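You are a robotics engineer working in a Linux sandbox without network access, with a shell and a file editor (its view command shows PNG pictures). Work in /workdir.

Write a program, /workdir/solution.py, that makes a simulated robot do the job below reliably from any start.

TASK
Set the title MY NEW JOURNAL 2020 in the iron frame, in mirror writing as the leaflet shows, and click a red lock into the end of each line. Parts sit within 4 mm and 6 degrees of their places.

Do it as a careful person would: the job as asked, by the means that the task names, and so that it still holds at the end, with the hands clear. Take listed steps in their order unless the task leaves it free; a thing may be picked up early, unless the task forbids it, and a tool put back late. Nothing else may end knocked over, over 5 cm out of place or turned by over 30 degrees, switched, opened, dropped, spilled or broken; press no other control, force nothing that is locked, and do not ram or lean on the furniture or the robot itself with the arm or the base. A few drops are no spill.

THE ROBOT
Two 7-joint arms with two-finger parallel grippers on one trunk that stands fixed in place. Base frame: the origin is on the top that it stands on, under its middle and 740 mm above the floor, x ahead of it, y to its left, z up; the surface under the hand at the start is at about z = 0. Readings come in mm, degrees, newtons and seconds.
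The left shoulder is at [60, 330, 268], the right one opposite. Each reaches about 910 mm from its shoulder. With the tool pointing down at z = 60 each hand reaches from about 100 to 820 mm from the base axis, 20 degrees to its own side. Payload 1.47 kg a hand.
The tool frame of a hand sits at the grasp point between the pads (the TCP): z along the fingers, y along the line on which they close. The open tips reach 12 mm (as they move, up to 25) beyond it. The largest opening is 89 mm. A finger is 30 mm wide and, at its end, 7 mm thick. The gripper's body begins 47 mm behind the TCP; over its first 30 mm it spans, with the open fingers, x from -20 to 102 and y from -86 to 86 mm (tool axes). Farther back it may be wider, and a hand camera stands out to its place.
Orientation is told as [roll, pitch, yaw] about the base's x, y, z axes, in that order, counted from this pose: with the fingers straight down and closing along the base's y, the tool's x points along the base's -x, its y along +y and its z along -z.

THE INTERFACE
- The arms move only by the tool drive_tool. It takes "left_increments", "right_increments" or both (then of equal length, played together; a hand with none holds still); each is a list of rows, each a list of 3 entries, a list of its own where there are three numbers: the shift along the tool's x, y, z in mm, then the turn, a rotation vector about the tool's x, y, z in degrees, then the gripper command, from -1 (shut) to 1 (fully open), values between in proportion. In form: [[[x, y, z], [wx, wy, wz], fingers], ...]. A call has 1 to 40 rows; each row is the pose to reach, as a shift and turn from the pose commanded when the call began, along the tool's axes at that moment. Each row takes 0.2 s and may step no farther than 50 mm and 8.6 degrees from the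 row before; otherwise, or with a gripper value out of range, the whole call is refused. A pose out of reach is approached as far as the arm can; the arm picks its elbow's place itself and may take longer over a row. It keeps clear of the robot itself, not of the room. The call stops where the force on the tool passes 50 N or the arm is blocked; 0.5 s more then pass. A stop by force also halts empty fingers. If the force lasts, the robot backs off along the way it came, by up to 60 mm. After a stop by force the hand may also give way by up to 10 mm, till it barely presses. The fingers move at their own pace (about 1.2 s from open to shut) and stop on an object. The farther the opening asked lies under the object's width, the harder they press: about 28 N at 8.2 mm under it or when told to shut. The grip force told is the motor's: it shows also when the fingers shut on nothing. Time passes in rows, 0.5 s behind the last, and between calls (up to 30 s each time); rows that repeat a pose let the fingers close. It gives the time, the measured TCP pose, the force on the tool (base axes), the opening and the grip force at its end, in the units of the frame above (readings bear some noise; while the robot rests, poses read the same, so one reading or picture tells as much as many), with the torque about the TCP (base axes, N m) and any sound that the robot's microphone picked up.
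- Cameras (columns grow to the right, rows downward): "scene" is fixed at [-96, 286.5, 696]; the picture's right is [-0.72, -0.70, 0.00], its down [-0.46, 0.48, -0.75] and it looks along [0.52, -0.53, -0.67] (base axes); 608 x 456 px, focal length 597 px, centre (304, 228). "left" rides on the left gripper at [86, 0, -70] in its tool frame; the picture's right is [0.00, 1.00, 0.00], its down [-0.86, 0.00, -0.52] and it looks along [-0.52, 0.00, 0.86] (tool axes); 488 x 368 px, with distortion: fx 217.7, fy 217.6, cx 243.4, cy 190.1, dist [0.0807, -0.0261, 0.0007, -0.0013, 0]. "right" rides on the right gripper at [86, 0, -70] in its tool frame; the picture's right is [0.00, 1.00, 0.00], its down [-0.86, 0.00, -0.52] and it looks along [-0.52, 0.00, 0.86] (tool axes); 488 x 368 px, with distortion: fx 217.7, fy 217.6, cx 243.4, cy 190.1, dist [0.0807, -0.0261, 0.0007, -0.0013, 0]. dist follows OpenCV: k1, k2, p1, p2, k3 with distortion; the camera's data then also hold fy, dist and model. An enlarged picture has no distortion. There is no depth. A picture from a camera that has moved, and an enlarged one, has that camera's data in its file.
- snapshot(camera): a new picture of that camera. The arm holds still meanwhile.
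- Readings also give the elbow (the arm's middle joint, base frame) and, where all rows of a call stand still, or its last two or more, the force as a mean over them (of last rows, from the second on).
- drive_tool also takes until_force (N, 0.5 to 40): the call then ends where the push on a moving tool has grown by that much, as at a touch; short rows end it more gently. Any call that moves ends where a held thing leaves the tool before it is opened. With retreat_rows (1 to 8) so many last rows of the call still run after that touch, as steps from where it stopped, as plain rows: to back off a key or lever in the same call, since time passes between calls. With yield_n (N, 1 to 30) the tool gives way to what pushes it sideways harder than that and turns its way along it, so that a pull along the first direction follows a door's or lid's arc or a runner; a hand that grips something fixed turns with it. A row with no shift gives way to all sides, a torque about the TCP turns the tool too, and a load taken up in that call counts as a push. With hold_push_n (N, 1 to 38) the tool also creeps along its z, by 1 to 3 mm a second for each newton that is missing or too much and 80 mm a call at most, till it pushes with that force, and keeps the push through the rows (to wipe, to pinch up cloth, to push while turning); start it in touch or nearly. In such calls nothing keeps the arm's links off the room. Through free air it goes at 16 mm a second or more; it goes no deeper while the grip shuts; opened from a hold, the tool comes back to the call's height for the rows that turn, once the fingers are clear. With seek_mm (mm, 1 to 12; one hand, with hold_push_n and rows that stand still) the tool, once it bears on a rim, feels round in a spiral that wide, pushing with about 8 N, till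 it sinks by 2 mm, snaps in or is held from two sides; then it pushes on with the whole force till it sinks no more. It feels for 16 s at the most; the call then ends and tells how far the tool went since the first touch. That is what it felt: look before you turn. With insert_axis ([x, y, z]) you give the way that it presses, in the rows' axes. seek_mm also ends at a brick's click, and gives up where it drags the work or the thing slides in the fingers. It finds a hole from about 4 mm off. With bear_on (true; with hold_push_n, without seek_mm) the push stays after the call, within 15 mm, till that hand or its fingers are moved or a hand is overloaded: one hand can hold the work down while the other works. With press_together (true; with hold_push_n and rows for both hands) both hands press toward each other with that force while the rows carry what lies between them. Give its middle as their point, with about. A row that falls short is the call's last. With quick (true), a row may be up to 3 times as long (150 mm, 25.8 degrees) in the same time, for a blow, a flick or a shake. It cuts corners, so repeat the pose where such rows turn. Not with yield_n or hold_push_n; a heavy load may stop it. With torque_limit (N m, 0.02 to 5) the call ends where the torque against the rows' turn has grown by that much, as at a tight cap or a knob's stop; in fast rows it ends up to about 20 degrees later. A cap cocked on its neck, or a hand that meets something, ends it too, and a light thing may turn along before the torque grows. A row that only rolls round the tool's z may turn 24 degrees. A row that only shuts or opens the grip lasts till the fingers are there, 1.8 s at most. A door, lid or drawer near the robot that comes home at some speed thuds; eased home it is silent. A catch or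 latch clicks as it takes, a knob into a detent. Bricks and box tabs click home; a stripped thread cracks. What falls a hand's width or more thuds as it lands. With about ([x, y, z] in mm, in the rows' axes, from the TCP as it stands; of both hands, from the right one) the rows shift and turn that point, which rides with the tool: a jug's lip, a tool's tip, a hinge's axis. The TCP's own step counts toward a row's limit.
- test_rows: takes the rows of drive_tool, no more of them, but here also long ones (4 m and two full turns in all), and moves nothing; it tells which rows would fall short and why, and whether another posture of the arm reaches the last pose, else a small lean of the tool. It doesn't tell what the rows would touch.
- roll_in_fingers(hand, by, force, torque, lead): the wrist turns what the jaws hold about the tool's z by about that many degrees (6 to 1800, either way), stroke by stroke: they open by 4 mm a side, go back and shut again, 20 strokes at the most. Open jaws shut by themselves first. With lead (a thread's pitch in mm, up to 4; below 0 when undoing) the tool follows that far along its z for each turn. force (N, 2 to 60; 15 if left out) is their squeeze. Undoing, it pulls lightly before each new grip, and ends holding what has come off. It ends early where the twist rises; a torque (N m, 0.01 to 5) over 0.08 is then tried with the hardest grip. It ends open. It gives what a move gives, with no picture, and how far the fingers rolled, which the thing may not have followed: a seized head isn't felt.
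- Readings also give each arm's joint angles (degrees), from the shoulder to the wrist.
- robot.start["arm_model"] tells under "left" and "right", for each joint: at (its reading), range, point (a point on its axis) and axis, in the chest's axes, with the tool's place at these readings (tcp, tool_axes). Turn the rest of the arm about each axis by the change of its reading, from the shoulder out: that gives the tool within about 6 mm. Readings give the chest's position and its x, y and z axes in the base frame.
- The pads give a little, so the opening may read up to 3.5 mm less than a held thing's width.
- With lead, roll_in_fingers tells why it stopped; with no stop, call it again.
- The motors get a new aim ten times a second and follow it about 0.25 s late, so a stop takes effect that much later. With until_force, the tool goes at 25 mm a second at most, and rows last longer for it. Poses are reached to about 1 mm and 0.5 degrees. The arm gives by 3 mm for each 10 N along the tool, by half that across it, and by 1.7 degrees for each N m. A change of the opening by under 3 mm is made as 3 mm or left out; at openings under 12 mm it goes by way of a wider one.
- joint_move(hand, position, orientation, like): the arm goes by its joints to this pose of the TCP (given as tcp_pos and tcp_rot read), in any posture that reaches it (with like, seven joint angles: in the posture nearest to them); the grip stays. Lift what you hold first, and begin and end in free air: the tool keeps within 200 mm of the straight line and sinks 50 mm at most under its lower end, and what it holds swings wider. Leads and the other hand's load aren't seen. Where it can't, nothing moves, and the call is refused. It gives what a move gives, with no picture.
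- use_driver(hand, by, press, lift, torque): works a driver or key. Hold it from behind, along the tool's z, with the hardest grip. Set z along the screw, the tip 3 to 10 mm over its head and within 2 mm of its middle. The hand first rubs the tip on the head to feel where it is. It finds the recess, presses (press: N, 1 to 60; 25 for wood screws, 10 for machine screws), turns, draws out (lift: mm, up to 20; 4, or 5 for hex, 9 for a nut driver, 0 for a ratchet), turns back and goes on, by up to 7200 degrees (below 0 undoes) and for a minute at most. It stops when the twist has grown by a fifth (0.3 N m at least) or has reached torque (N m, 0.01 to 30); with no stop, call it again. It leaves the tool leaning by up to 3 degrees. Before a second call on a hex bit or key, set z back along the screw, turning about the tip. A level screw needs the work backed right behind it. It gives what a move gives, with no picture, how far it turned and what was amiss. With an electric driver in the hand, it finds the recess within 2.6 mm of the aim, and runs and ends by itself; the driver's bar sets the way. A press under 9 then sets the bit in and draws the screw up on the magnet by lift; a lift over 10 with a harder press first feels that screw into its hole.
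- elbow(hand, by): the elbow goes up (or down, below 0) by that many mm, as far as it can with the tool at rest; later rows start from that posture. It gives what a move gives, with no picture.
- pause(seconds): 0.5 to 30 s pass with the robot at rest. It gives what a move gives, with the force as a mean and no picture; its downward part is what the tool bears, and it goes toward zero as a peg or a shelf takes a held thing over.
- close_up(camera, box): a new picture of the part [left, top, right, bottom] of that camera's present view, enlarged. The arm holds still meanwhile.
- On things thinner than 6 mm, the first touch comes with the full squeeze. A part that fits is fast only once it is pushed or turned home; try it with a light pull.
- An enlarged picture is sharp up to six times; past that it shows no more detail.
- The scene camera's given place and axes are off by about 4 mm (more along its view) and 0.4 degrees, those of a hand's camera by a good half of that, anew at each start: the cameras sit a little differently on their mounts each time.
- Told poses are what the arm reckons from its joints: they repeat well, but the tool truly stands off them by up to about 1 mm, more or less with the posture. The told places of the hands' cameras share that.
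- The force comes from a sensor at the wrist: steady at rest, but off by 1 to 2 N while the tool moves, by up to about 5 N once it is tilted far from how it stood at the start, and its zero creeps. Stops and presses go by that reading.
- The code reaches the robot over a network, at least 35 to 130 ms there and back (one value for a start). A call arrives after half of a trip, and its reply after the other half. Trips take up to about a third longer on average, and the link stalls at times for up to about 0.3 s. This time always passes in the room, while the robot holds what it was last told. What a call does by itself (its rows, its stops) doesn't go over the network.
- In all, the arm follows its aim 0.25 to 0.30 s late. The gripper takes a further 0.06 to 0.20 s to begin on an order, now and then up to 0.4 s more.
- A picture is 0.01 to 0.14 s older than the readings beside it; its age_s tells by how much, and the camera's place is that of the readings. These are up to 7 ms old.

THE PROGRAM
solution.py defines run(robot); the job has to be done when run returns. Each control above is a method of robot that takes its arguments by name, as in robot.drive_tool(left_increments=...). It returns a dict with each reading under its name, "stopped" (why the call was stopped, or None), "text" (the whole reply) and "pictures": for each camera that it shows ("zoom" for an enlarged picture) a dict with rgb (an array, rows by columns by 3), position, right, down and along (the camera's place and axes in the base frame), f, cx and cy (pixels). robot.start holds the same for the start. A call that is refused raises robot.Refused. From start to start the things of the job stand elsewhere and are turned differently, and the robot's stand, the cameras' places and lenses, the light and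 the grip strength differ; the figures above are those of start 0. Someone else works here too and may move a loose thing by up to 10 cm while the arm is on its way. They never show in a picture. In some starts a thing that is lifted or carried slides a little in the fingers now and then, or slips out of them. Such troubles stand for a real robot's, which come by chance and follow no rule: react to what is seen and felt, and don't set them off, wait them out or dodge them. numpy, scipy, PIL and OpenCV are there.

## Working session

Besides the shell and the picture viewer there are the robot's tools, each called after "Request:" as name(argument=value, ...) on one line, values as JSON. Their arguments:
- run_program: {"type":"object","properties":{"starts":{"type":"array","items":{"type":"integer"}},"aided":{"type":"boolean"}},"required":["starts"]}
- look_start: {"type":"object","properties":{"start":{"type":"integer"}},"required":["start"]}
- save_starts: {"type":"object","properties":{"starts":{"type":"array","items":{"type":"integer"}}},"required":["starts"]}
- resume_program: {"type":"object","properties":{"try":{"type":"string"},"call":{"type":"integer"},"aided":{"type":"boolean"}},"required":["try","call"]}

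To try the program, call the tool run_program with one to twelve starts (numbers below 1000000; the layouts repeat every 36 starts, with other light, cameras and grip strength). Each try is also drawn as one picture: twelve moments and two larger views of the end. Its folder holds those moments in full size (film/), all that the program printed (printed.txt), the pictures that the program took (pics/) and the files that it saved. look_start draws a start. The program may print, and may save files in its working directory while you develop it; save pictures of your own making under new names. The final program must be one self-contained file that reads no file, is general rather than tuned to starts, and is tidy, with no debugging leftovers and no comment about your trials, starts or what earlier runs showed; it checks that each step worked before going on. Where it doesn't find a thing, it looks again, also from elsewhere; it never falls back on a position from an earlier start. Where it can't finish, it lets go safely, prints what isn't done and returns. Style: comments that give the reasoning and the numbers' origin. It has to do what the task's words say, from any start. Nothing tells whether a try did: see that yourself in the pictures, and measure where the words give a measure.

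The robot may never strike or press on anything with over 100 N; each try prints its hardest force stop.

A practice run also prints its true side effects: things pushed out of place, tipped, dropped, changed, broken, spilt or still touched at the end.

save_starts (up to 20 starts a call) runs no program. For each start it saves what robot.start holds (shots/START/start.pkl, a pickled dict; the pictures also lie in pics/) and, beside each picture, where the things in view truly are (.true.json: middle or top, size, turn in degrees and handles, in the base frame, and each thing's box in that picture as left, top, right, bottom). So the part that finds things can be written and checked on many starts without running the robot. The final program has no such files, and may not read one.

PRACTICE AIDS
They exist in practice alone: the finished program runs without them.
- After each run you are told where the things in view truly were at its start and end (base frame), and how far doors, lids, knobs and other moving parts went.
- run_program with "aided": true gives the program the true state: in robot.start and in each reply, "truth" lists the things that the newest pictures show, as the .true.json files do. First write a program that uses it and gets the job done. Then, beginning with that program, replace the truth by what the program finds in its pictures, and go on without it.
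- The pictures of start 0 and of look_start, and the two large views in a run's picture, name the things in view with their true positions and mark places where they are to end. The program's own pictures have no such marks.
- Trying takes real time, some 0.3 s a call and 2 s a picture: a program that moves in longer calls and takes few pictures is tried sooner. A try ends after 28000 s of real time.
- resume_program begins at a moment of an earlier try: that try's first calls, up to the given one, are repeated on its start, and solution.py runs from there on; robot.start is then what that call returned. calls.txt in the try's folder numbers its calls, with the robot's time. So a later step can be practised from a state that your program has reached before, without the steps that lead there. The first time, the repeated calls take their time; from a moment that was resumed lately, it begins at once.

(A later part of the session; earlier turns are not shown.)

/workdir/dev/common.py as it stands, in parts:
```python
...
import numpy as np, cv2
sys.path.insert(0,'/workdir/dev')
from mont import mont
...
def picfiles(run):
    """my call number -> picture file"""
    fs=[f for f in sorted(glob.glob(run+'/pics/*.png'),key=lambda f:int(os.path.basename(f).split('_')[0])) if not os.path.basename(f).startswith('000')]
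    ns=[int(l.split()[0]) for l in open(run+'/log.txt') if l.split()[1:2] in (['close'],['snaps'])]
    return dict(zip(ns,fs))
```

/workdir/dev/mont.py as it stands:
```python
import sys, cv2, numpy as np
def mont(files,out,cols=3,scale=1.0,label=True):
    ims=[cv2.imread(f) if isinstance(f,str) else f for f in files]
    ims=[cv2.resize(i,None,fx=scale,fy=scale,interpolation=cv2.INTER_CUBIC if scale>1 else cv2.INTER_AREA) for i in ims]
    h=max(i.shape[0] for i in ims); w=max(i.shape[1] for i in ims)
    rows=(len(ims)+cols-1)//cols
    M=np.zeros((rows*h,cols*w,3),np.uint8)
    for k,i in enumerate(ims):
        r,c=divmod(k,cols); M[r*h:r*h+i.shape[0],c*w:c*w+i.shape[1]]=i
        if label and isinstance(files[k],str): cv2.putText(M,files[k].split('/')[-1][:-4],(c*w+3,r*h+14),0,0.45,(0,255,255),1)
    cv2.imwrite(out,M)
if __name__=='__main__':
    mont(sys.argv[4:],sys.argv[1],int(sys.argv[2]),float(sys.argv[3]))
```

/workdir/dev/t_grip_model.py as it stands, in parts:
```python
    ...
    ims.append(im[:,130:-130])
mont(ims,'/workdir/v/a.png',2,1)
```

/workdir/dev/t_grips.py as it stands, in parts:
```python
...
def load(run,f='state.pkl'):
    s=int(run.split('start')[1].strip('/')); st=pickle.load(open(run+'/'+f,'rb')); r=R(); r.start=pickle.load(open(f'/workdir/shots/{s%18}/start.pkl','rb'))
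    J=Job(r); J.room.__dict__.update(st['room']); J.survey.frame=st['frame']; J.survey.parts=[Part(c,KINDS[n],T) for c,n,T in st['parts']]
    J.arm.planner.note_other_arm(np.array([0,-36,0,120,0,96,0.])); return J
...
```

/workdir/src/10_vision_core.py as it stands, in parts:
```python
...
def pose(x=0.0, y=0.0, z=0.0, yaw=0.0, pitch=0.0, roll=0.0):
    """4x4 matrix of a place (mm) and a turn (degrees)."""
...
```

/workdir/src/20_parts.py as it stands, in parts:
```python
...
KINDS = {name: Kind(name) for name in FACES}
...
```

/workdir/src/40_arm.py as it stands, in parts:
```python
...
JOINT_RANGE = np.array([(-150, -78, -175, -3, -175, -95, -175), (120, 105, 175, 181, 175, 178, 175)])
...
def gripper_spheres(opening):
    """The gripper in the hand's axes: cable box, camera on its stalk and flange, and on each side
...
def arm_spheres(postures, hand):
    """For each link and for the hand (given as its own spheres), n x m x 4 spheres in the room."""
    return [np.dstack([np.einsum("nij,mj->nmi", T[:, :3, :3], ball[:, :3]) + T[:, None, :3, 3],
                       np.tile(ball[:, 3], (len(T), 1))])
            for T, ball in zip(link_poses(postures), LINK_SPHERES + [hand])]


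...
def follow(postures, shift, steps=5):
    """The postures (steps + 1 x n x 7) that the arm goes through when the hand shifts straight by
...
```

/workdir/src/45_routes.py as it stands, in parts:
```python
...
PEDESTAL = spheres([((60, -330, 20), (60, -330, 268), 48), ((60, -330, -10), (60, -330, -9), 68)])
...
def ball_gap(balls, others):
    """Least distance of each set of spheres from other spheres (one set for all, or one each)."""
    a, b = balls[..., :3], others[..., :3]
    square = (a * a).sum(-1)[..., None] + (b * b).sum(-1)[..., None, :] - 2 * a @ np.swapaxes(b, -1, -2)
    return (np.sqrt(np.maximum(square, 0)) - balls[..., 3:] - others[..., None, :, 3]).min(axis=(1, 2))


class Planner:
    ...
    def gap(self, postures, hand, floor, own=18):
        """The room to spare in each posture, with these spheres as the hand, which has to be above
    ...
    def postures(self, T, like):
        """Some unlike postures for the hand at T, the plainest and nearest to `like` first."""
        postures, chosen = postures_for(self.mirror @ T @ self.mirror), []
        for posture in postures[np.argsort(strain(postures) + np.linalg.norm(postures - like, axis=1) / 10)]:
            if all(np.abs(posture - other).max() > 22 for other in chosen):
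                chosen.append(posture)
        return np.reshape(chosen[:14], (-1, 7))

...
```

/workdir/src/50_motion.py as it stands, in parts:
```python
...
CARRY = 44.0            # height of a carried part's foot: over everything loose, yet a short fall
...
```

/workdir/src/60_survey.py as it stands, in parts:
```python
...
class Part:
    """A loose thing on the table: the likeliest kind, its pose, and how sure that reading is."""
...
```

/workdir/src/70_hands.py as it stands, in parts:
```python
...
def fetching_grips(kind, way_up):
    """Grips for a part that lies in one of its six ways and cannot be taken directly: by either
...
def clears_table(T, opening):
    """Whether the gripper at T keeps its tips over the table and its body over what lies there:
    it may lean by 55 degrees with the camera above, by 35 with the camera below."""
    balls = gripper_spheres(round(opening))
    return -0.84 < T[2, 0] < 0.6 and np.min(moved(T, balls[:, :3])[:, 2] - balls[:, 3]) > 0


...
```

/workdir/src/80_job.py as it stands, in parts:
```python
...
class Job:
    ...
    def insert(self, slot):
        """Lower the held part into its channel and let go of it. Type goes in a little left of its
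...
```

Request:
run_program(starts=[18,19,20,21,22,23,24,25,26,27])

```text
start 18: the program ran to its end; ended at 1068 s after 706 calls; force stops 0; side effects: none; picture: runs/026_start18/film.png
truly, at the start (base frame, mm): iron type frame middle [375.0, -170.0, 9.0], turned -90.0 degrees; letter m block middle [403.0, -23.0, 12.0], turned -83.0 degrees; letter y block middle [484.0, -65.0, 12.0], turned 139.0 degrees; star block middle [274.0, -55.0, 12.0], turned 0.0 degrees; letter n block middle [124.0, -37.0, 12.0], turned -35.0 degrees; letter e block middle [296.0, 42.0, 12.0], turned -154.0 degrees; letter w block middle [558.0, -424.0, 12.0], turned 6.0 degrees; letter j block middle [323.0, 96.0, 12.0], turned -111.0 degrees; letter o block middle [374.0, 127.0, 12.0], turned -179.0 degrees; letter u block middle [377.0, -310.0, 12.0], turned -8.0 degrees; letter r block middle [275.0, 120.0, 12.0], turned 92.0 degrees; letter n block middle [103.0, -113.0, 12.0], turned 11.0 degrees; letter a block middle [380.0, -482.0, 12.0], turned -135.0 degrees; letter l block middle [236.0, -202.0, 12.0], turned 162.0 degrees; figure two block middle [147.0, -257.0, 12.0], turned -162.0 degrees; figure nought block middle [158.0, -320.0, 12.0], turned 170.0 degrees
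truly, at the end (base frame, mm): iron type frame middle [375.0, -170.0, 9.0], turned -90.0 degrees; letter m block middle [422.0, -234.0, 20.0], turned -90.0 degrees; letter y block middle [422.0, -212.0, 20.0], turned -90.0 degrees; star block middle [422.0, -191.0, 20.0], turned -90.0 degrees; letter n block middle [375.0, -159.0, 20.0], turned 90.0 degrees; letter e block middle [422.0, -151.0, 20.0], turned -90.0 degrees; letter w block middle [422.0, -127.0, 20.0], turned -90.0 degrees; letter j block middle [375.0, -240.0, 20.0], turned -90.0 degrees; letter o block middle [375.0, -221.0, 20.0], turned 90.0 degrees; letter u block middle [375.0, -200.0, 20.0], turned -90.0 degrees; letter r block middle [375.0, -180.0, 20.0], turned -90.0 degrees; letter n block middle [422.0, -171.0, 20.0], turned -90.0 degrees; letter a block middle [375.0, -139.0, 20.0], turned -90.0 degrees; letter l block middle [375.0, -119.0, 20.0], turned -90.0 degrees; figure two block middle [328.0, -167.0, 20.0], turned -90.0 degrees; figure nought block middle [328.0, -143.0, 20.0], turned -90.0 degrees

start 19: the program ran to its end; ended at 1018 s after 710 calls; force stops 0; side effects: none; picture: runs/026_start19/film.png
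truly, at the start (base frame, mm): iron type frame middle [405.0, -159.0, 9.0], turned -100.0 degrees; letter m block middle [236.0, -182.0, 12.0], turned 43.0 degrees; letter y block middle [252.0, -237.0, 12.0], turned 56.0 degrees; star block middle [144.0, 26.0, 12.0], turned -7.0 degrees; letter n block middle [349.0, 119.0, 12.0], turned 29.0 degrees; letter e block middle [216.0, 141.0, 12.0], turned -39.0 degrees; letter w block middle [494.0, -423.0, 12.0], turned -56.0 degrees; letter j block middle [609.0, 126.0, 12.0], turned -22.0 degrees; letter o block middle [268.0, -291.0, 12.0], turned 129.0 degrees; letter u block middle [348.0, -357.0, 12.0], turned 169.0 degrees; letter r block middle [265.0, -35.0, 12.0], turned 96.0 degrees; letter n block middle [311.0, 73.0, 12.0], turned -97.0 degrees; letter a block middle [347.0, -299.0, 12.0], turned -52.0 degrees; letter l block middle [188.0, -274.0, 12.0], turned 126.0 degrees; figure nought block middle [438.0, -442.0, 12.0], turned 156.0 degrees; figure two block middle [189.0, 93.0, 12.0], turned -158.0 degrees
truly, at the end (base frame, mm): iron type frame middle [405.0, -159.0, 9.0], turned -100.0 degrees; letter m block middle [441.0, -230.0, 20.0], turned -100.0 degrees; letter y block middle [444.0, -209.0, 20.0], turned -100.0 degrees; star block middle [448.0, -188.0, 20.0], turned 80.0 degrees; letter n block middle [407.0, -148.0, 20.0], turned -100.0 degrees; letter e block middle [455.0, -149.0, 20.0], turned -100.0 degrees; letter w block middle [459.0, -125.0, 20.0], turned -100.0 degrees; letter j block middle [393.0, -228.0, 20.0], turned -100.0 degrees; letter o block middle [397.0, -209.0, 20.0], turned 80.0 degrees; letter u block middle [400.0, -189.0, 20.0], turned -100.0 degrees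; letter r block middle [404.0, -168.0, 20.0], turned -100.0 degrees; letter n block middle [452.0, -168.0, 20.0], turned 80.0 degrees; letter a block middle [411.0, -128.0, 20.0], turned -100.0 degrees; letter l block middle [414.0, -109.0, 20.0], turned -100.0 degrees; figure two block middle [359.0, -149.0, 20.0], turned -100.0 degrees; figure nought block middle [364.0, -124.0, 20.0], turned 80.0 degrees
Setback with E at 284 s: the part slipped out of the fingers.
Setback with E at 295 s: it is no longer where it was seen.

start 20: the program ran to its end; ended at 1054 s after 703 calls; force stops 0; side effects: none; picture: runs/026_start20/film.png
truly, at the start (base frame, mm): iron type frame middle [412.0, -245.0, 9.0], turned -89.0 degrees; letter m block middle [279.0, -262.0, 12.0], turned -21.0 degrees; letter y block middle [383.0, -393.0, 12.0], turned 106.0 degrees; star block middle [329.0, -404.0, 12.0], turned -4.0 degrees; letter n block middle [365.0, 5.0, 12.0], turned 83.0 degrees; letter e block middle [327.0, 74.0, 12.0], turned -14.0 degrees; letter w block middle [255.0, -174.0, 12.0], turned 75.0 degrees; letter j block middle [328.0, -110.0, 12.0], turned 164.0 degrees; letter o block middle [208.0, -78.0, 12.0], turned -156.0 degrees; letter u block middle [459.0, -417.0, 12.0], turned 146.0 degrees; letter r block middle [273.0, 54.0, 12.0], turned -104.0 degrees; letter n block middle [204.0, -139.0, 12.0], turned -46.0 degrees; letter a block middle [216.0, -260.0, 12.0], turned 79.0 degrees; figure two block middle [223.0, -485.0, 12.0], turned 43.0 degrees; figure nought block middle [564.0, -481.0, 12.0], turned -70.0 degrees; figure two block middle [279.0, -6.0, 12.0], turned -153.0 degrees
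truly, at the end (base frame, mm): iron type frame middle [412.0, -245.0, 9.0], turned -89.0 degrees; letter m block middle [460.0, -308.0, 20.0], turned -89.0 degrees; letter y block middle [460.0, -287.0, 20.0], turned -89.0 degrees; star block middle [460.0, -265.0, 20.0], turned 91.0 degrees; letter n block middle [412.0, -234.0, 20.0], turned -90.0 degrees; letter e block middle [459.0, -226.0, 20.0], turned -89.0 degrees; letter w block middle [459.0, -201.0, 20.0], turned -89.0 degrees; letter j block middle [413.0, -314.0, 20.0], turned -90.0 degrees; letter o block middle [413.0, -295.0, 20.0], turned -90.0 degrees; letter u block middle [412.0, -275.0, 20.0], turned -90.0 degrees; letter r block middle [412.0, -254.0, 20.0], turned -90.0 degrees; letter n block middle [459.0, -245.0, 20.0], turned -89.0 degrees; letter a block middle [412.0, -213.0, 20.0], turned -90.0 degrees; letter l block middle [412.0, -194.0, 20.0], turned -90.0 degrees; figure two block middle [365.0, -243.0, 20.0], turned -90.0 degrees; figure nought block middle [365.0, -267.0, 20.0], turned -90.0 degrees
Setback with E at 234 s: it has slid in the fingers.
Setback with L at 621 s: it has been moved.

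start 21: the program ran to its end; ended at 1131 s after 781 calls; force stops 0; side effects: none; picture: runs/026_start21/film.png
truly, at the start (base frame, mm): iron type frame middle [319.0, -119.0, 9.0], turned -90.0 degrees; letter m block middle [500.0, 165.0, 12.0], turned 135.0 degrees; letter y block middle [146.0, -155.0, 12.0], turned 162.0 degrees; star block middle [206.0, 29.0, 12.0], turned 157.0 degrees; letter n block middle [64.0, -193.0, 12.0], turned 76.0 degrees; letter e block middle [73.0, -65.0, 12.0], turned -151.0 degrees; letter w block middle [476.0, -388.0, 12.0], turned -31.0 degrees; letter j block middle [392.0, 155.0, 12.0], turned 80.0 degrees; letter o block middle [90.0, 107.0, 12.0], turned -108.0 degrees; letter u block middle [414.0, -260.0, 12.0], turned 40.0 degrees; letter r block middle [310.0, 10.0, 12.0], turned -90.0 degrees; letter a block middle [199.0, -292.0, 12.0], turned -81.0 degrees; letter l block middle [303.0, -424.0, 12.0], turned -177.0 degrees; figure two block middle [260.0, -296.0, 12.0], turned 155.0 degrees; figure nought block middle [325.0, -278.0, 12.0], turned 177.0 degrees; figure two block middle [154.0, 137.0, 12.0], turned -172.0 degrees
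truly, at the end (base frame, mm): iron type frame middle [319.0, -119.0, 9.0], turned -90.0 degrees; letter m block middle [366.0, -183.0, 20.0], turned -90.0 degrees; letter y block middle [366.0, -161.0, 20.0], turned -90.0 degrees; star block middle [366.0, -140.0, 20.0], turned -90.0 degrees; letter n block middle [319.0, -108.0, 20.0], turned -90.0 degrees; letter e block middle [366.0, -100.0, 20.0], turned -90.0 degrees; letter w block middle [366.0, -75.0, 20.0], turned -90.0 degrees; letter j block middle [319.0, -189.0, 20.0], turned -90.0 degrees; letter o block middle [319.0, -170.0, 20.0], turned 90.0 degrees; letter u block middle [319.0, -149.0, 20.0], turned -90.0 degrees; letter r block middle [319.0, -128.0, 20.0], turned -90.0 degrees; letter n block middle [366.0, -119.0, 20.0], turned 90.0 degrees; letter a block middle [319.0, -87.0, 20.0], turned -90.0 degrees; letter l block middle [319.0, -68.0, 20.0], turned -90.0 degrees; figure two block middle [272.0, -116.0, 20.0], turned -90.0 degrees; figure nought block middle [272.0, -141.0, 20.0], turned -90.0 degrees
Setback with R at 580 s: the part slipped out of the fingers.

start 22: the program ran to its end; ended at 1089 s after 736 calls; force stops 0; side effects: none; picture: runs/026_start22/film.png
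truly, at the start (base frame, mm): iron type frame middle [325.0, -120.0, 9.0], turned -90.0 degrees; letter m block middle [206.0, 73.0, 12.0], turned 6.0 degrees; letter y block middle [248.0, -351.0, 12.0], turned 125.0 degrees; star block middle [406.0, -299.0, 12.0], turned -170.0 degrees; letter n block middle [103.0, 44.0, 12.0], turned -89.0 degrees; letter e block middle [267.0, 41.0, 12.0], turned -76.0 degrees; letter w block middle [178.0, -41.0, 12.0], turned 43.0 degrees; letter j block middle [215.0, -147.0, 12.0], turned 75.0 degrees; letter o block middle [349.0, 73.0, 12.0], turned 106.0 degrees; letter u block middle [199.0, -415.0, 12.0], turned 50.0 degrees; letter r block middle [546.0, 140.0, 12.0], turned 47.0 degrees; letter n block middle [172.0, -235.0, 12.0], turned 21.0 degrees; letter a block middle [393.0, -378.0, 12.0], turned -167.0 degrees; letter l block middle [336.0, -324.0, 12.0], turned 51.0 degrees; figure two block middle [159.0, -170.0, 12.0], turned 150.0 degrees; figure nought block middle [442.0, -154.0, 12.0], turned -41.0 degrees
truly, at the end (base frame, mm): iron type frame middle [325.0, -120.0, 9.0], turned -90.0 degrees; letter m block middle [372.0, -184.0, 20.0], turned -90.0 degrees; letter y block middle [372.0, -162.0, 20.0], turned -90.0 degrees; star block middle [372.0, -141.0, 20.0], turned -90.0 degrees; letter n block middle [325.0, -109.0, 20.0], turned 90.0 degrees; letter e block middle [372.0, -101.0, 20.0], turned -90.0 degrees; letter w block middle [372.0, -77.0, 20.0], turned -90.0 degrees; letter j block middle [325.0, -190.0, 20.0], turned -90.0 degrees; letter o block middle [325.0, -171.0, 20.0], turned -90.0 degrees; letter u block middle [325.0, -150.0, 20.0], turned -90.0 degrees; letter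 r block middle [325.0, -130.0, 20.0], turned -90.0 degrees; letter n block middle [372.0, -121.0, 20.0], turned 90.0 degrees; letter a block middle [325.0, -89.0, 20.0], turned -90.0 degrees; letter l block middle [325.0, -69.0, 20.0], turned -90.0 degrees; figure two block middle [278.0, -117.0, 20.0], turned -90.0 degrees; figure nought block middle [278.0, -142.0, 20.0], turned -90.0 degrees

start 23: the program ran to its end; ended at 1198 s after 754 calls; force stops 0; side effects: none; picture: runs/026_start23/film.png
truly, at the start (base frame, mm): iron type frame middle [375.0, -370.0, 9.0], turned -90.0 degrees; letter m block middle [545.0, -116.0, 12.0], turned 84.0 degrees; letter y block middle [91.0, -516.0, 12.0], turned -12.0 degrees; star block middle [253.0, -411.0, 12.0], turned -166.0 degrees; letter n block middle [337.0, -194.0, 12.0], turned 133.0 degrees; letter e block middle [400.0, -77.0, 12.0], turned 31.0 degrees; letter w block middle [244.0, -299.0, 12.0], turned -95.0 degrees; letter j block middle [152.0, -195.0, 12.0], turned 178.0 degrees; letter o block middle [183.0, -445.0, 12.0], turned 109.0 degrees; letter u block middle [414.0, -666.0, 12.0], turned 61.0 degrees; letter r block middle [644.0, -100.0, 12.0], turned 129.0 degrees; letter n block middle [209.0, -211.0, 12.0], turned -172.0 degrees; letter a block middle [511.0, -639.0, 12.0], turned 46.0 degrees; letter l block middle [271.0, -468.0, 12.0], turned -12.0 degrees; figure two block middle [492.0, -329.0, 12.0], turned -128.0 degrees; figure nought block middle [358.0, -659.0, 12.0], turned -114.0 degrees
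truly, at the end (base frame, mm): iron type frame middle [375.0, -370.0, 9.0], turned -90.0 degrees; letter m block middle [422.0, -434.0, 20.0], turned -90.0 degrees; letter y block middle [422.0, -412.0, 20.0], turned -90.0 degrees; star block middle [422.0, -391.0, 20.0], turned -90.0 degrees; letter n block middle [422.0, -371.0, 20.0], turned -90.0 degrees; letter e block middle [422.0, -351.0, 20.0], turned -90.0 degrees; letter w block middle [422.0, -327.0, 20.0], turned -90.0 degrees; letter j block middle [375.0, -440.0, 20.0], turned -90.0 degrees; letter o block middle [375.0, -421.0, 20.0], turned -90.0 degrees; letter u block middle [375.0, -400.0, 20.0], turned -90.0 degrees; letter r block middle [375.0, -380.0, 20.0], turned -90.0 degrees; letter n block middle [375.0, -359.0, 20.0], turned -90.0 degrees; letter a block middle [375.0, -339.0, 20.0], turned -90.0 degrees; letter l block middle [375.0, -319.0, 20.0], turned -90.0 degrees; figure two block middle [328.0, -416.0, 20.0], turned -90.0 degrees; figure nought block middle [328.0, -343.0, 20.0], turned -90.0 degrees

start 24: the program ran to its end; ended at 1091 s after 756 calls; force stops 0; side effects: none; picture: runs/026_start24/film.png
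truly, at the start (base frame, mm): iron type frame middle [384.0, -363.0, 9.0], turned -86.0 degrees; letter m block middle [363.0, -158.0, 12.0], turned -117.0 degrees; letter y block middle [179.0, -271.0, 12.0], turned 154.0 degrees; star block middle [149.0, -523.0, 12.0], turned 32.0 degrees; letter n block middle [595.0, -70.0, 12.0], turned -168.0 degrees; letter e block middle [497.0, -303.0, 12.0], turned 144.0 degrees; letter w block middle [132.0, -575.0, 12.0], turned 167.0 degrees; letter j block middle [166.0, -152.0, 12.0], turned -17.0 degrees; letter o block middle [212.0, -327.0, 12.0], turned -93.0 degrees; letter u block middle [489.0, -611.0, 12.0], turned 158.0 degrees; letter r block middle [168.0, -79.0, 12.0], turned -40.0 degrees; letter n block middle [203.0, -385.0, 12.0], turned 51.0 degrees; letter a block middle [399.0, -555.0, 12.0], turned 168.0 degrees; letter l block middle [196.0, -442.0, 12.0], turned -99.0 degrees; figure two block middle [355.0, -639.0, 12.0], turned 5.0 degrees; figure nought block middle [312.0, -570.0, 12.0], turned -171.0 degrees
truly, at the end (base frame, mm): iron type frame middle [384.0, -363.0, 9.0], turned -86.0 degrees; letter m block middle [436.0, -424.0, 20.0], turned -86.0 degrees; letter y block middle [434.0, -402.0, 20.0], turned -86.0 degrees; star block middle [432.0, -381.0, 20.0], turned -86.0 degrees; letter n block middle [431.0, -361.0, 20.0], turned 94.0 degrees; letter e block middle [430.0, -342.0, 20.0], turned -86.0 degrees; letter w block middle [428.0, -317.0, 20.0], turned -86.0 degrees; letter j block middle [389.0, -433.0, 20.0], turned -86.0 degrees; letter o block middle [388.0, -414.0, 20.0], turned -86.0 degrees; letter u block middle [386.0, -393.0, 20.0], turned -86.0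 degrees; letter r block middle [385.0, -373.0, 20.0], turned -86.0 degrees; letter n block middle [384.0, -352.0, 20.0], turned -86.0 degrees; letter a block middle [383.0, -332.0, 20.0], turned -86.0 degrees; letter l block middle [381.0, -312.0, 20.0], turned -86.0 degrees; figure two block middle [338.0, -364.0, 20.0], turned -86.0 degrees; figure nought block middle [339.0, -388.0, 20.0], turned 94.0 degrees
Setback with M at 123 s: it has slid in the fingers.

start 25: the program ran to its end; ended at 1122 s after 777 calls; force stops 0; side effects: none; picture: runs/026_start25/film.png
truly, at the start (base frame, mm): iron type frame middle [375.0, -470.0, 9.0], turned -90.0 degrees; letter m block middle [107.0, -575.0, 12.0], turned 33.0 degrees; letter y block middle [154.0, -566.0, 12.0], turned -12.0 degrees; star block middle [148.0, -690.0, 12.0], turned -107.0 degrees; letter n block middle [418.0, -244.0, 12.0], turned -60.0 degrees; letter e block middle [536.0, -200.0, 12.0], turned -8.0 degrees; letter w block middle [287.0, -702.0, 12.0], turned 14.0 degrees; letter j block middle [340.0, -654.0, 12.0], turned 94.0 degrees; letter u block middle [482.0, -506.0, 12.0], turned 105.0 degrees; letter r block middle [242.0, -302.0, 12.0], turned 101.0 degrees; letter n block middle [221.0, -501.0, 12.0], turned 125.0 degrees; letter a block middle [168.0, -503.0, 12.0], turned 70.0 degrees; letter l block middle [232.0, -402.0, 12.0], turned -41.0 degrees; figure two block middle [226.0, -556.0, 12.0], turned 110.0 degrees; figure nought block middle [423.0, -634.0, 12.0], turned -99.0 degrees; figure two block middle [470.0, -261.0, 12.0], turned -85.0 degrees
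truly, at the end (base frame, mm): iron type frame middle [375.0, -470.0, 9.0], turned -90.0 degrees; letter m block middle [422.0, -534.0, 20.0], turned -90.0 degrees; letter y block middle [422.0, -512.0, 20.0], turned -90.0 degrees; star block middle [422.0, -491.0, 20.0], turned -90.0 degrees; letter n block middle [422.0, -471.0, 20.0], turned -90.0 degrees; letter e block middle [422.0, -452.0, 20.0], turned -90.0 degrees; letter w block middle [422.0, -427.0, 20.0], turned -90.0 degrees; letter j block middle [375.0, -540.0, 20.0], turned -90.0 degrees; letter o block middle [375.0, -521.0, 20.0], turned 90.0 degrees; letter u block middle [375.0, -500.0, 20.0], turned -90.0 degrees; letter r block middle [375.0, -480.0, 20.0], turned -90.0 degrees; letter n block middle [375.0, -459.0, 20.0], turned 90.0 degrees; letter a block middle [375.0, -439.0, 20.0], turned -90.0 degrees; letter l block middle [375.0, -419.0, 20.0], turned -90.0 degrees; figure two block middle [328.0, -516.0, 20.0], turned -90.0 degrees; figure nought block middle [328.0, -492.0, 20.0], turned -90.0 degrees
Setback with N at 205 s: the part slipped out of the fingers.
Setback with R at 565 s: it is no longer where it was seen.
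Setback with R at 606 s: the part slipped out of the fingers.
Setback with 2 at 807 s: the part slipped out of the fingers.

start 26: the program ran to its end; ended at 1675 s after 1961 calls; force stops 0; side effects: none; picture: runs/026_start26/film.png
truly, at the start (base frame, mm): iron type frame middle [354.0, -369.0, 9.0], turned -85.0 degrees; letter m block middle [202.0, -243.0, 12.0], turned 35.0 degrees; letter y block middle [417.0, -650.0, 12.0], turned 68.0 degrees; star block middle [123.0, -605.0, 12.0], turned -128.0 degrees; letter n block middle [365.0, -80.0, 12.0], turned 87.0 degrees; letter e block middle [255.0, -198.0, 12.0], turned 67.0 degrees; letter w block middle [341.0, -227.0, 12.0], turned 165.0 degrees; letter j block middle [148.0, -262.0, 12.0], turned -117.0 degrees; letter o block middle [239.0, -112.0, 12.0], turned -73.0 degrees; letter u block middle [112.0, -398.0, 12.0], turned -23.0 degrees; letter r block middle [103.0, -94.0, 12.0], turned -80.0 degrees; letter n block middle [576.0, -104.0, 12.0], turned -156.0 degrees; letter a block middle [91.0, -510.0, 12.0], turned -28.0 degrees; letter l block middle [285.0, -550.0, 12.0], turned -101.0 degrees; figure two block middle [475.0, -370.0, 12.0], turned -51.0 degrees; figure nought block middle [321.0, -663.0, 12.0], turned 157.0 degrees
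truly, at the end (base frame, mm): iron type frame middle [354.0, -369.0, 9.0], turned -85.0 degrees; letter m block middle [407.0, -428.0, 20.0], turned -85.0 degrees; letter y block middle [405.0, -407.0, 20.0], turned -85.0 degrees; star block middle [403.0, -386.0, 20.0], turned 95.0 degrees; letter n block middle [401.0, -365.0, 20.0], turned 95.0 degrees; letter e block middle [399.0, -346.0, 20.0], turned -85.0 degrees; letter w block middle [397.0, -321.0, 20.0], turned -85.0 degrees; letter j block middle [360.0, -438.0, 20.0], turned -85.0 degrees; letter o block middle [358.0, -419.0, 20.0], turned -85.0 degrees; letter u block middle [112.0, -398.0, 12.0], turned -23.0 degrees; letter r block middle [103.0, -94.0, 12.0], turned -80.0 degrees; letter n block middle [576.0, -104.0, 12.0], turned -156.0 degrees; letter a block middle [91.0, -510.0, 12.0], turned -28.0 degrees; letter l block middle [285.0, -550.0, 12.0], turned -101.0 degrees; figure two block middle [500.0, -432.0, 12.0], turned -54.0 degrees; figure two block middle [462.0, -88.0, 12.0], turned -122.0 degrees
Setback with U at 533 s: found no way to reach it.
Setback with U at 640 s: found no way to reach it.
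Setback with U at 744 s: found no way to reach it.
Setback with U at 846 s: found no way to reach it.
Setback with U at 952 s: found no way to reach it.
Setback with U at 1056 s: found no way to reach it.
Setback with U at 1163 s: found no way to reach it.
Setback with U at 1268 s: found no way to reach it.
Setback with U at 1362 s: found no way to reach it.
Setback with U at 1469 s: found no way to reach it.
Setback with U at 1571 s: found no way to reach it.
Setback with U at 1675 s: found no way to reach it.
Stopped: found no way to reach it. Not set: U R N A L 2 0 2 0 # # #

start 27: the program ran to its end; ended at 1106 s after 774 calls; force stops 0; side effects: none; picture: runs/026_start27/film.png
truly, at the start (base frame, mm): iron type frame middle [375.0, -170.0, 9.0], turned -90.0 degrees; letter m block middle [208.0, -9.0, 12.0], turned -35.0 degrees; letter y block middle [479.0, -395.0, 12.0], turned 157.0 degrees; star block middle [186.0, -327.0, 12.0], turned 111.0 degrees; letter n block middle [472.0, 62.0, 12.0], turned -19.0 degrees; letter e block middle [432.0, 11.0, 12.0], turned -38.0 degrees; letter w block middle [447.0, -322.0, 12.0], turned 152.0 degrees; letter j block middle [121.0, -61.0, 12.0], turned -11.0 degrees; letter o block middle [341.0, -352.0, 12.0], turned 162.0 degrees; letter u block middle [406.0, -492.0, 12.0], turned -132.0 degrees; letter r block middle [106.0, 42.0, 12.0], turned 38.0 degrees; letter n block middle [168.0, -215.0, 12.0], turned 38.0 degrees; letter a block middle [261.0, -301.0, 12.0], turned 151.0 degrees; letter l block middle [483.0, -228.0, 12.0], turned 16.0 degrees; figure two block middle [208.0, -89.0, 12.0], turned -118.0 degrees; figure nought block middle [427.0, -379.0, 12.0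], turned 14.0 degrees
truly, at the end (base frame, mm): iron type frame middle [375.0, -170.0, 9.0], turned -90.0 degrees; letter m block middle [422.0, -234.0, 20.0], turned -90.0 degrees; letter y block middle [422.0, -212.0, 20.0], turned -90.0 degrees; star block middle [422.0, -191.0, 20.0], turned -90.0 degrees; letter n block middle [422.0, -171.0, 20.0], turned -90.0 degrees; letter e block middle [422.0, -151.0, 20.0], turned -90.0 degrees; letter w block middle [422.0, -127.0, 20.0], turned -90.0 degrees; letter j block middle [375.0, -240.0, 20.0], turned -90.0 degrees; letter o block middle [375.0, -221.0, 20.0], turned -90.0 degrees; letter u block middle [375.0, -200.0, 20.0], turned -90.0 degrees; letter r block middle [375.0, -180.0, 20.0], turned -90.0 degrees; letter n block middle [375.0, -159.0, 20.0], turned 90.0 degrees; letter a block middle [375.0, -139.0, 20.0], turned -90.0 degrees; letter l block middle [375.0, -119.0, 20.0], turned -90.0 degrees; figure two block middle [328.0, -216.0, 20.0], turned -90.0 degrees; figure nought block middle [328.0, -192.0, 20.0], turned -90.0 degrees
Setback with 0 at 795 s: it has slid in the fingers.
```

```bash
cd /workdir; cat > dev/ends.py <<'E'
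import sys,glob; sys.path.insert(0,'/workdir/dev')
from common import *
ims=[]
for d in sorted(glob.glob('/workdir/runs/%s_start*'%sys.argv[1])):
    f=sorted(glob.glob(d+'/pics/*.png'),key=lambda p:int(p.split('/')[-1].split('_')[0]))[-1]
    im=cv2.imread(f); cv2.putText(im,d.split('start')[1],(4,20),0,.7,(0,255,255),2); ims.append(im)
mont(ims,'/workdir/v/a.png',4,1)
E
python3 dev/ends.py 026
```

```text
(no output)
```

View /workdir/v/a.png

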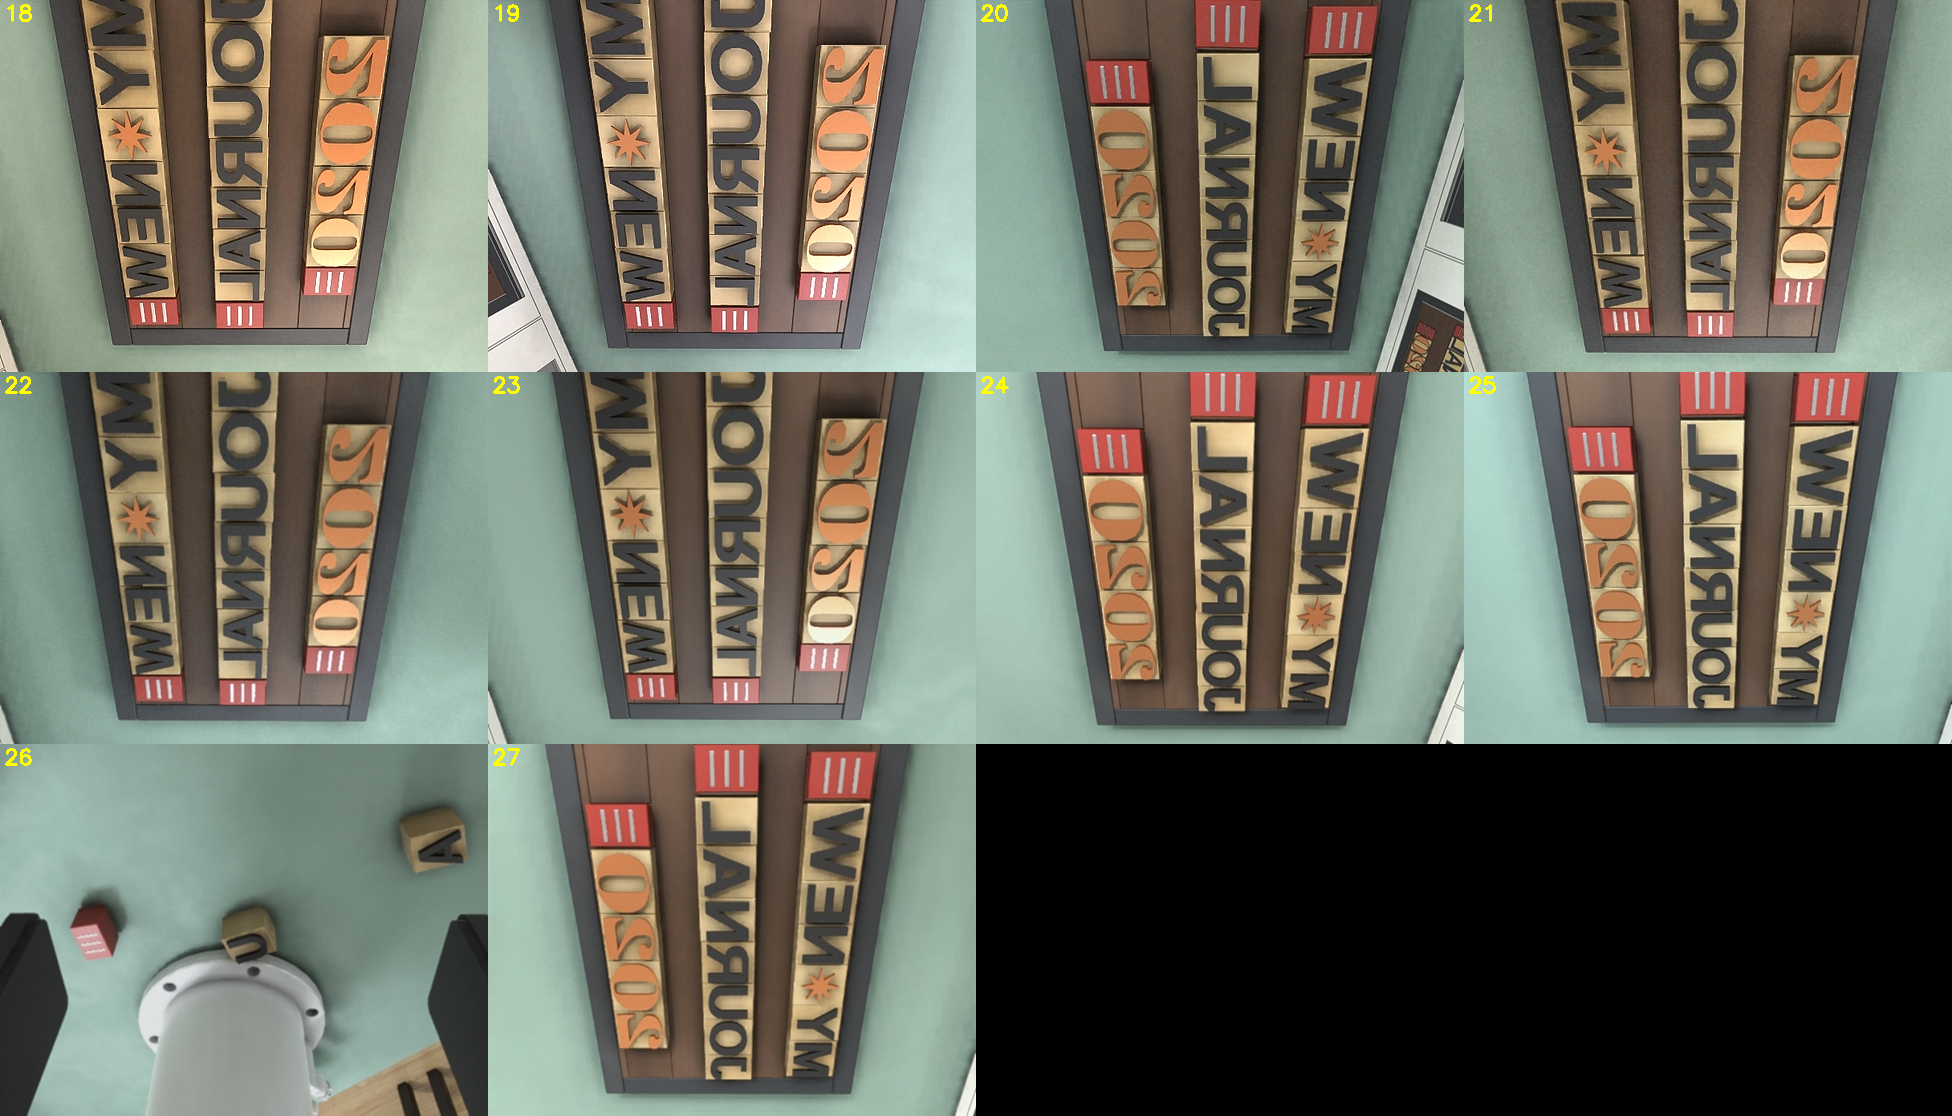

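View /workdir/runs/026_start26/film.png

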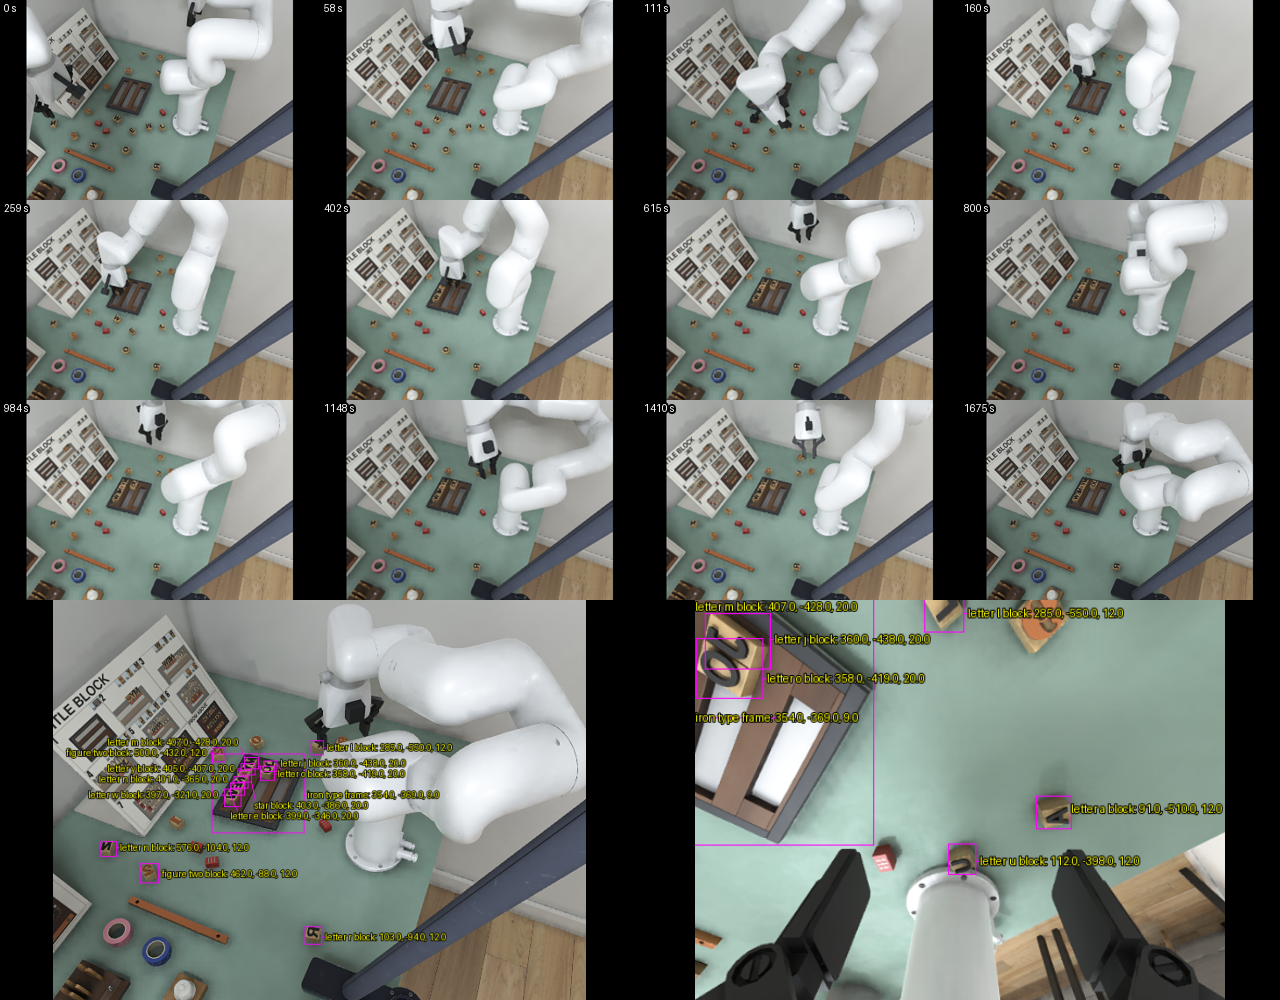

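```bash
cd /workdir; cat > dev/t_base.py <<'E'
import sys; sys.path.insert(0,'/workdir/dev')
from t_grips import *
J=load('runs/019_start17'); H=J.handler; S=J.survey; P=J.arm.planner
kind=KINDS['U']; T=pose(112,-398,0,-23); p=Part(1,kind,T); S.parts=[p]
J.arm.reading['right_joint angles']=np.array([0,-14,0,157,0,36,-55.])
rows=[]
for toll,g in fetching_grips(kind,0):
    hand=T@g.hand; op=g.size+7; sp=gripper_spheres(round(op))
    if not clears_table(hand,op): continue
    above=P.postures(pose(z=CARRY)@hand,J.arm.joints)
    if not len(above): continue
    way=follow(above,[0,0,-CARRY])
    ga=P.gap(above,sp,0,own=0); gb=P.gap(way[-1],sp,0,own=0)
    ok=(np.abs(way[-1]-above).max(axis=1)<25)&np.all((way[-1]>JOINT_RANGE[0]+3)&(way[-1]<JOINT_RANGE[1]-3),axis=1)
    k=np.argmax(np.minimum(ga,gb)-100*~ok)
    L=arm_spheres(way[-1][k],sp); d=[int(ball_gap(L[6],o[None])[0]) for o in (PEDESTAL[:-2],PEDESTAL[-2:])]
    rows.append((min(ga[k],gb[k])-100*(not ok[k]),toll,np.degrees(np.arccos(hand[2,2])),ga[k],gb[k],ok[k],d,above[k],hand[:3,3],hand[2,0]))
for r in sorted(rows,key=lambda r:-r[0])[:14]: print('toll %d lean %.0f above %.0f down %.0f'%r[1:5],*r[5:9],'%.2f'%r[9])
print(len(rows))
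E
python3 dev/t_base.py; grep -h "fall short" runs/0*/log.txt | cut -c1-200 | sed 's/^[0-9]* //' | sort | uniq -c | sort -rn | head; grep -c test_rows runs/026_start26/calls.txt; sed -n '/^3[4-9][0-9] /p' runs/026_start26/calls.txt | awk '{printf "%s:%s ",$1,substr($4,1,5)}'
```

```text
toll 1030 lean 45 above 29 down 19 True [28, 18] [   8.  -26.  -64.  162.  -18.   78. -161.] [ 123. -412.   34.] -0.71
toll 990 lean 35 above 28 down 15 True [28, 15] [  83.   40. -126.  169.   26.   78.  -25.] [ 121. -410.   35.] 0.57
toll 680 lean 45 above 24 down 13 True [25, 13] [  20.  -29.  -68.  162.  -24.   81. -161.] [ 127. -409.   34.] -0.71
toll 946 lean 24 above 27 down 12 True [26, 11] [  28.   52.  -98.  161. -138.  -64.  115.] [ 119. -406.   35.] 0.41
toll 330 lean 45 above 22 down 11 True [23, 11] [  33.  -34.  -71.  162.  -30.   84. -160.] [ 131. -406.   34.] -0.71
toll 640 lean 35 above 22 down 10 True [22, 9] [  88.   45. -121.  169.   27.   79.  -33.] [ 124. -407.   35.] 0.57
toll 330 lean 45 above 20 down 9 True [20, 9] [  31.  -33.  -70.  162.  -30.   84. -161.] [ 129. -405.   34.] -0.71
toll 330 lean 45 above 19 down 9 True [20, 8] [  27.   35. -116.  166.   35.   86.  166.] [ 103. -420.   34.] -0.71
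toll 290 lean 35 above 21 down 8 True [20, 7] [  9. -39. -49. 170. -29.  80.  15.] [ 128. -405.   35.] 0.57
toll 1030 lean 45 above 18 down 7 True [18, 7] [ -10.  -38.  -73.  164.  -21.   79. -145.] [ 114. -416.   34.] -0.71
toll 596 lean 24 above 21 down 6 True [20, 6] [  36.   56.  -99.  161. -137.  -65.  106.] [ 120. -404.   35.] 0.41
toll 680 lean 45 above 16 down 6 True [17, 5] [  39.   31. -118.  165.   30.   83.  167.] [ 109. -416.   34.] -0.71
toll 290 lean 35 above 7 down 6 True [5, 7] [  14.  -43.  -55.  169.  -33.   83. -161.] [ 128. -405.   35.] -0.57
toll 290 lean 35 above 18 down 6 True [18, 5] [  52.   43. -137.  173.   34.   83.   -6.] [ 104. -417.   35.] 0.57
196
      2 test_ right hand would fall short: row 5 (row 5: the arm would meet the robot's body; short by 9.0 mm and 1.0 degrees; another posture of the arm reaches the last pose)
      2 test_ right hand would fall short: row 2,3 (row 2: the arm would meet the robot's body; short by 6.0 mm and 0.0 degrees; no clear posture reaches the last pose from here; it d
      2 test_ right hand would fall short: row 2,3 (row 2: the arm would meet the robot's body; short by 5.0 mm and 0.0 degrees; no clear posture reaches the last pose from here; it d
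      1 test_ right hand would fall short: row 6 (row 6: joint 4 at its end (1 is at the shoulder); short by 9.0 mm and 4.0 degrees; no clear posture reaches the last pose from here; i
      1 test_ right hand would fall short: row 6 (row 6: joint 4 at its end (1 is at the shoulder); short by 8.0 mm and 4.0 degrees; another posture of the arm reaches the last pose)
      1 test_ right hand would fall short: row 6 (row 6: joint 4 at its end (1 is at the shoulder); short by 11.0 mm and 4.0 degrees; no clear posture reaches the last pose from here; 
      1 test_ right hand would fall short: row 6 (row 6: joint 2,4 at its end (1 is at the shoulder); short by 12.0 mm and 4.0 degrees; no clear posture reaches the last pose from her
      1 test_ right hand would fall short: row 5 (row 5: the arm would meet the robot's body; short by 9.0 mm and 2.0 degrees; another posture of the arm reaches the last pose)
      1 test_ right hand would fall short: row 5 (row 5: the arm would meet the robot's body; short by 8.0 mm and 2.0 degrees; no clear posture reaches the last pose from here)
      1 test_ right hand would fall short: row 2,3 (row 2: the arm would meet the robot's body; short by 8.0 mm and 0.0 degrees; no clear posture reaches the last pose from here; it d
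12
340:joint 341:joint 342:joint 343:drive 344:joint 345:joint 346:joint 347:joint 348:drive 349:joint 350:joint 351:joint 352:joint 353:drive 354:joint 355:joint 356:joint 357:joint 358:drive 359:joint 360:joint 361:joint 362:joint 363:drive 364:joint 365:joint 366:joint 367:joint 368:drive 369:joint 370:pause 371:close 372:joint 373:pause 374:close 375:joint 376:pause 377:close 378:drive 379:joint 380:joint 381:joint 382:joint 383:drive 384:joint 385:joint 386:joint 387:joint 388:drive 389:joint 390:joint 391:joint 392:joint 393:drive 394:joint 395:joint 396:joint 397:joint 398:drive 399:joint 
```

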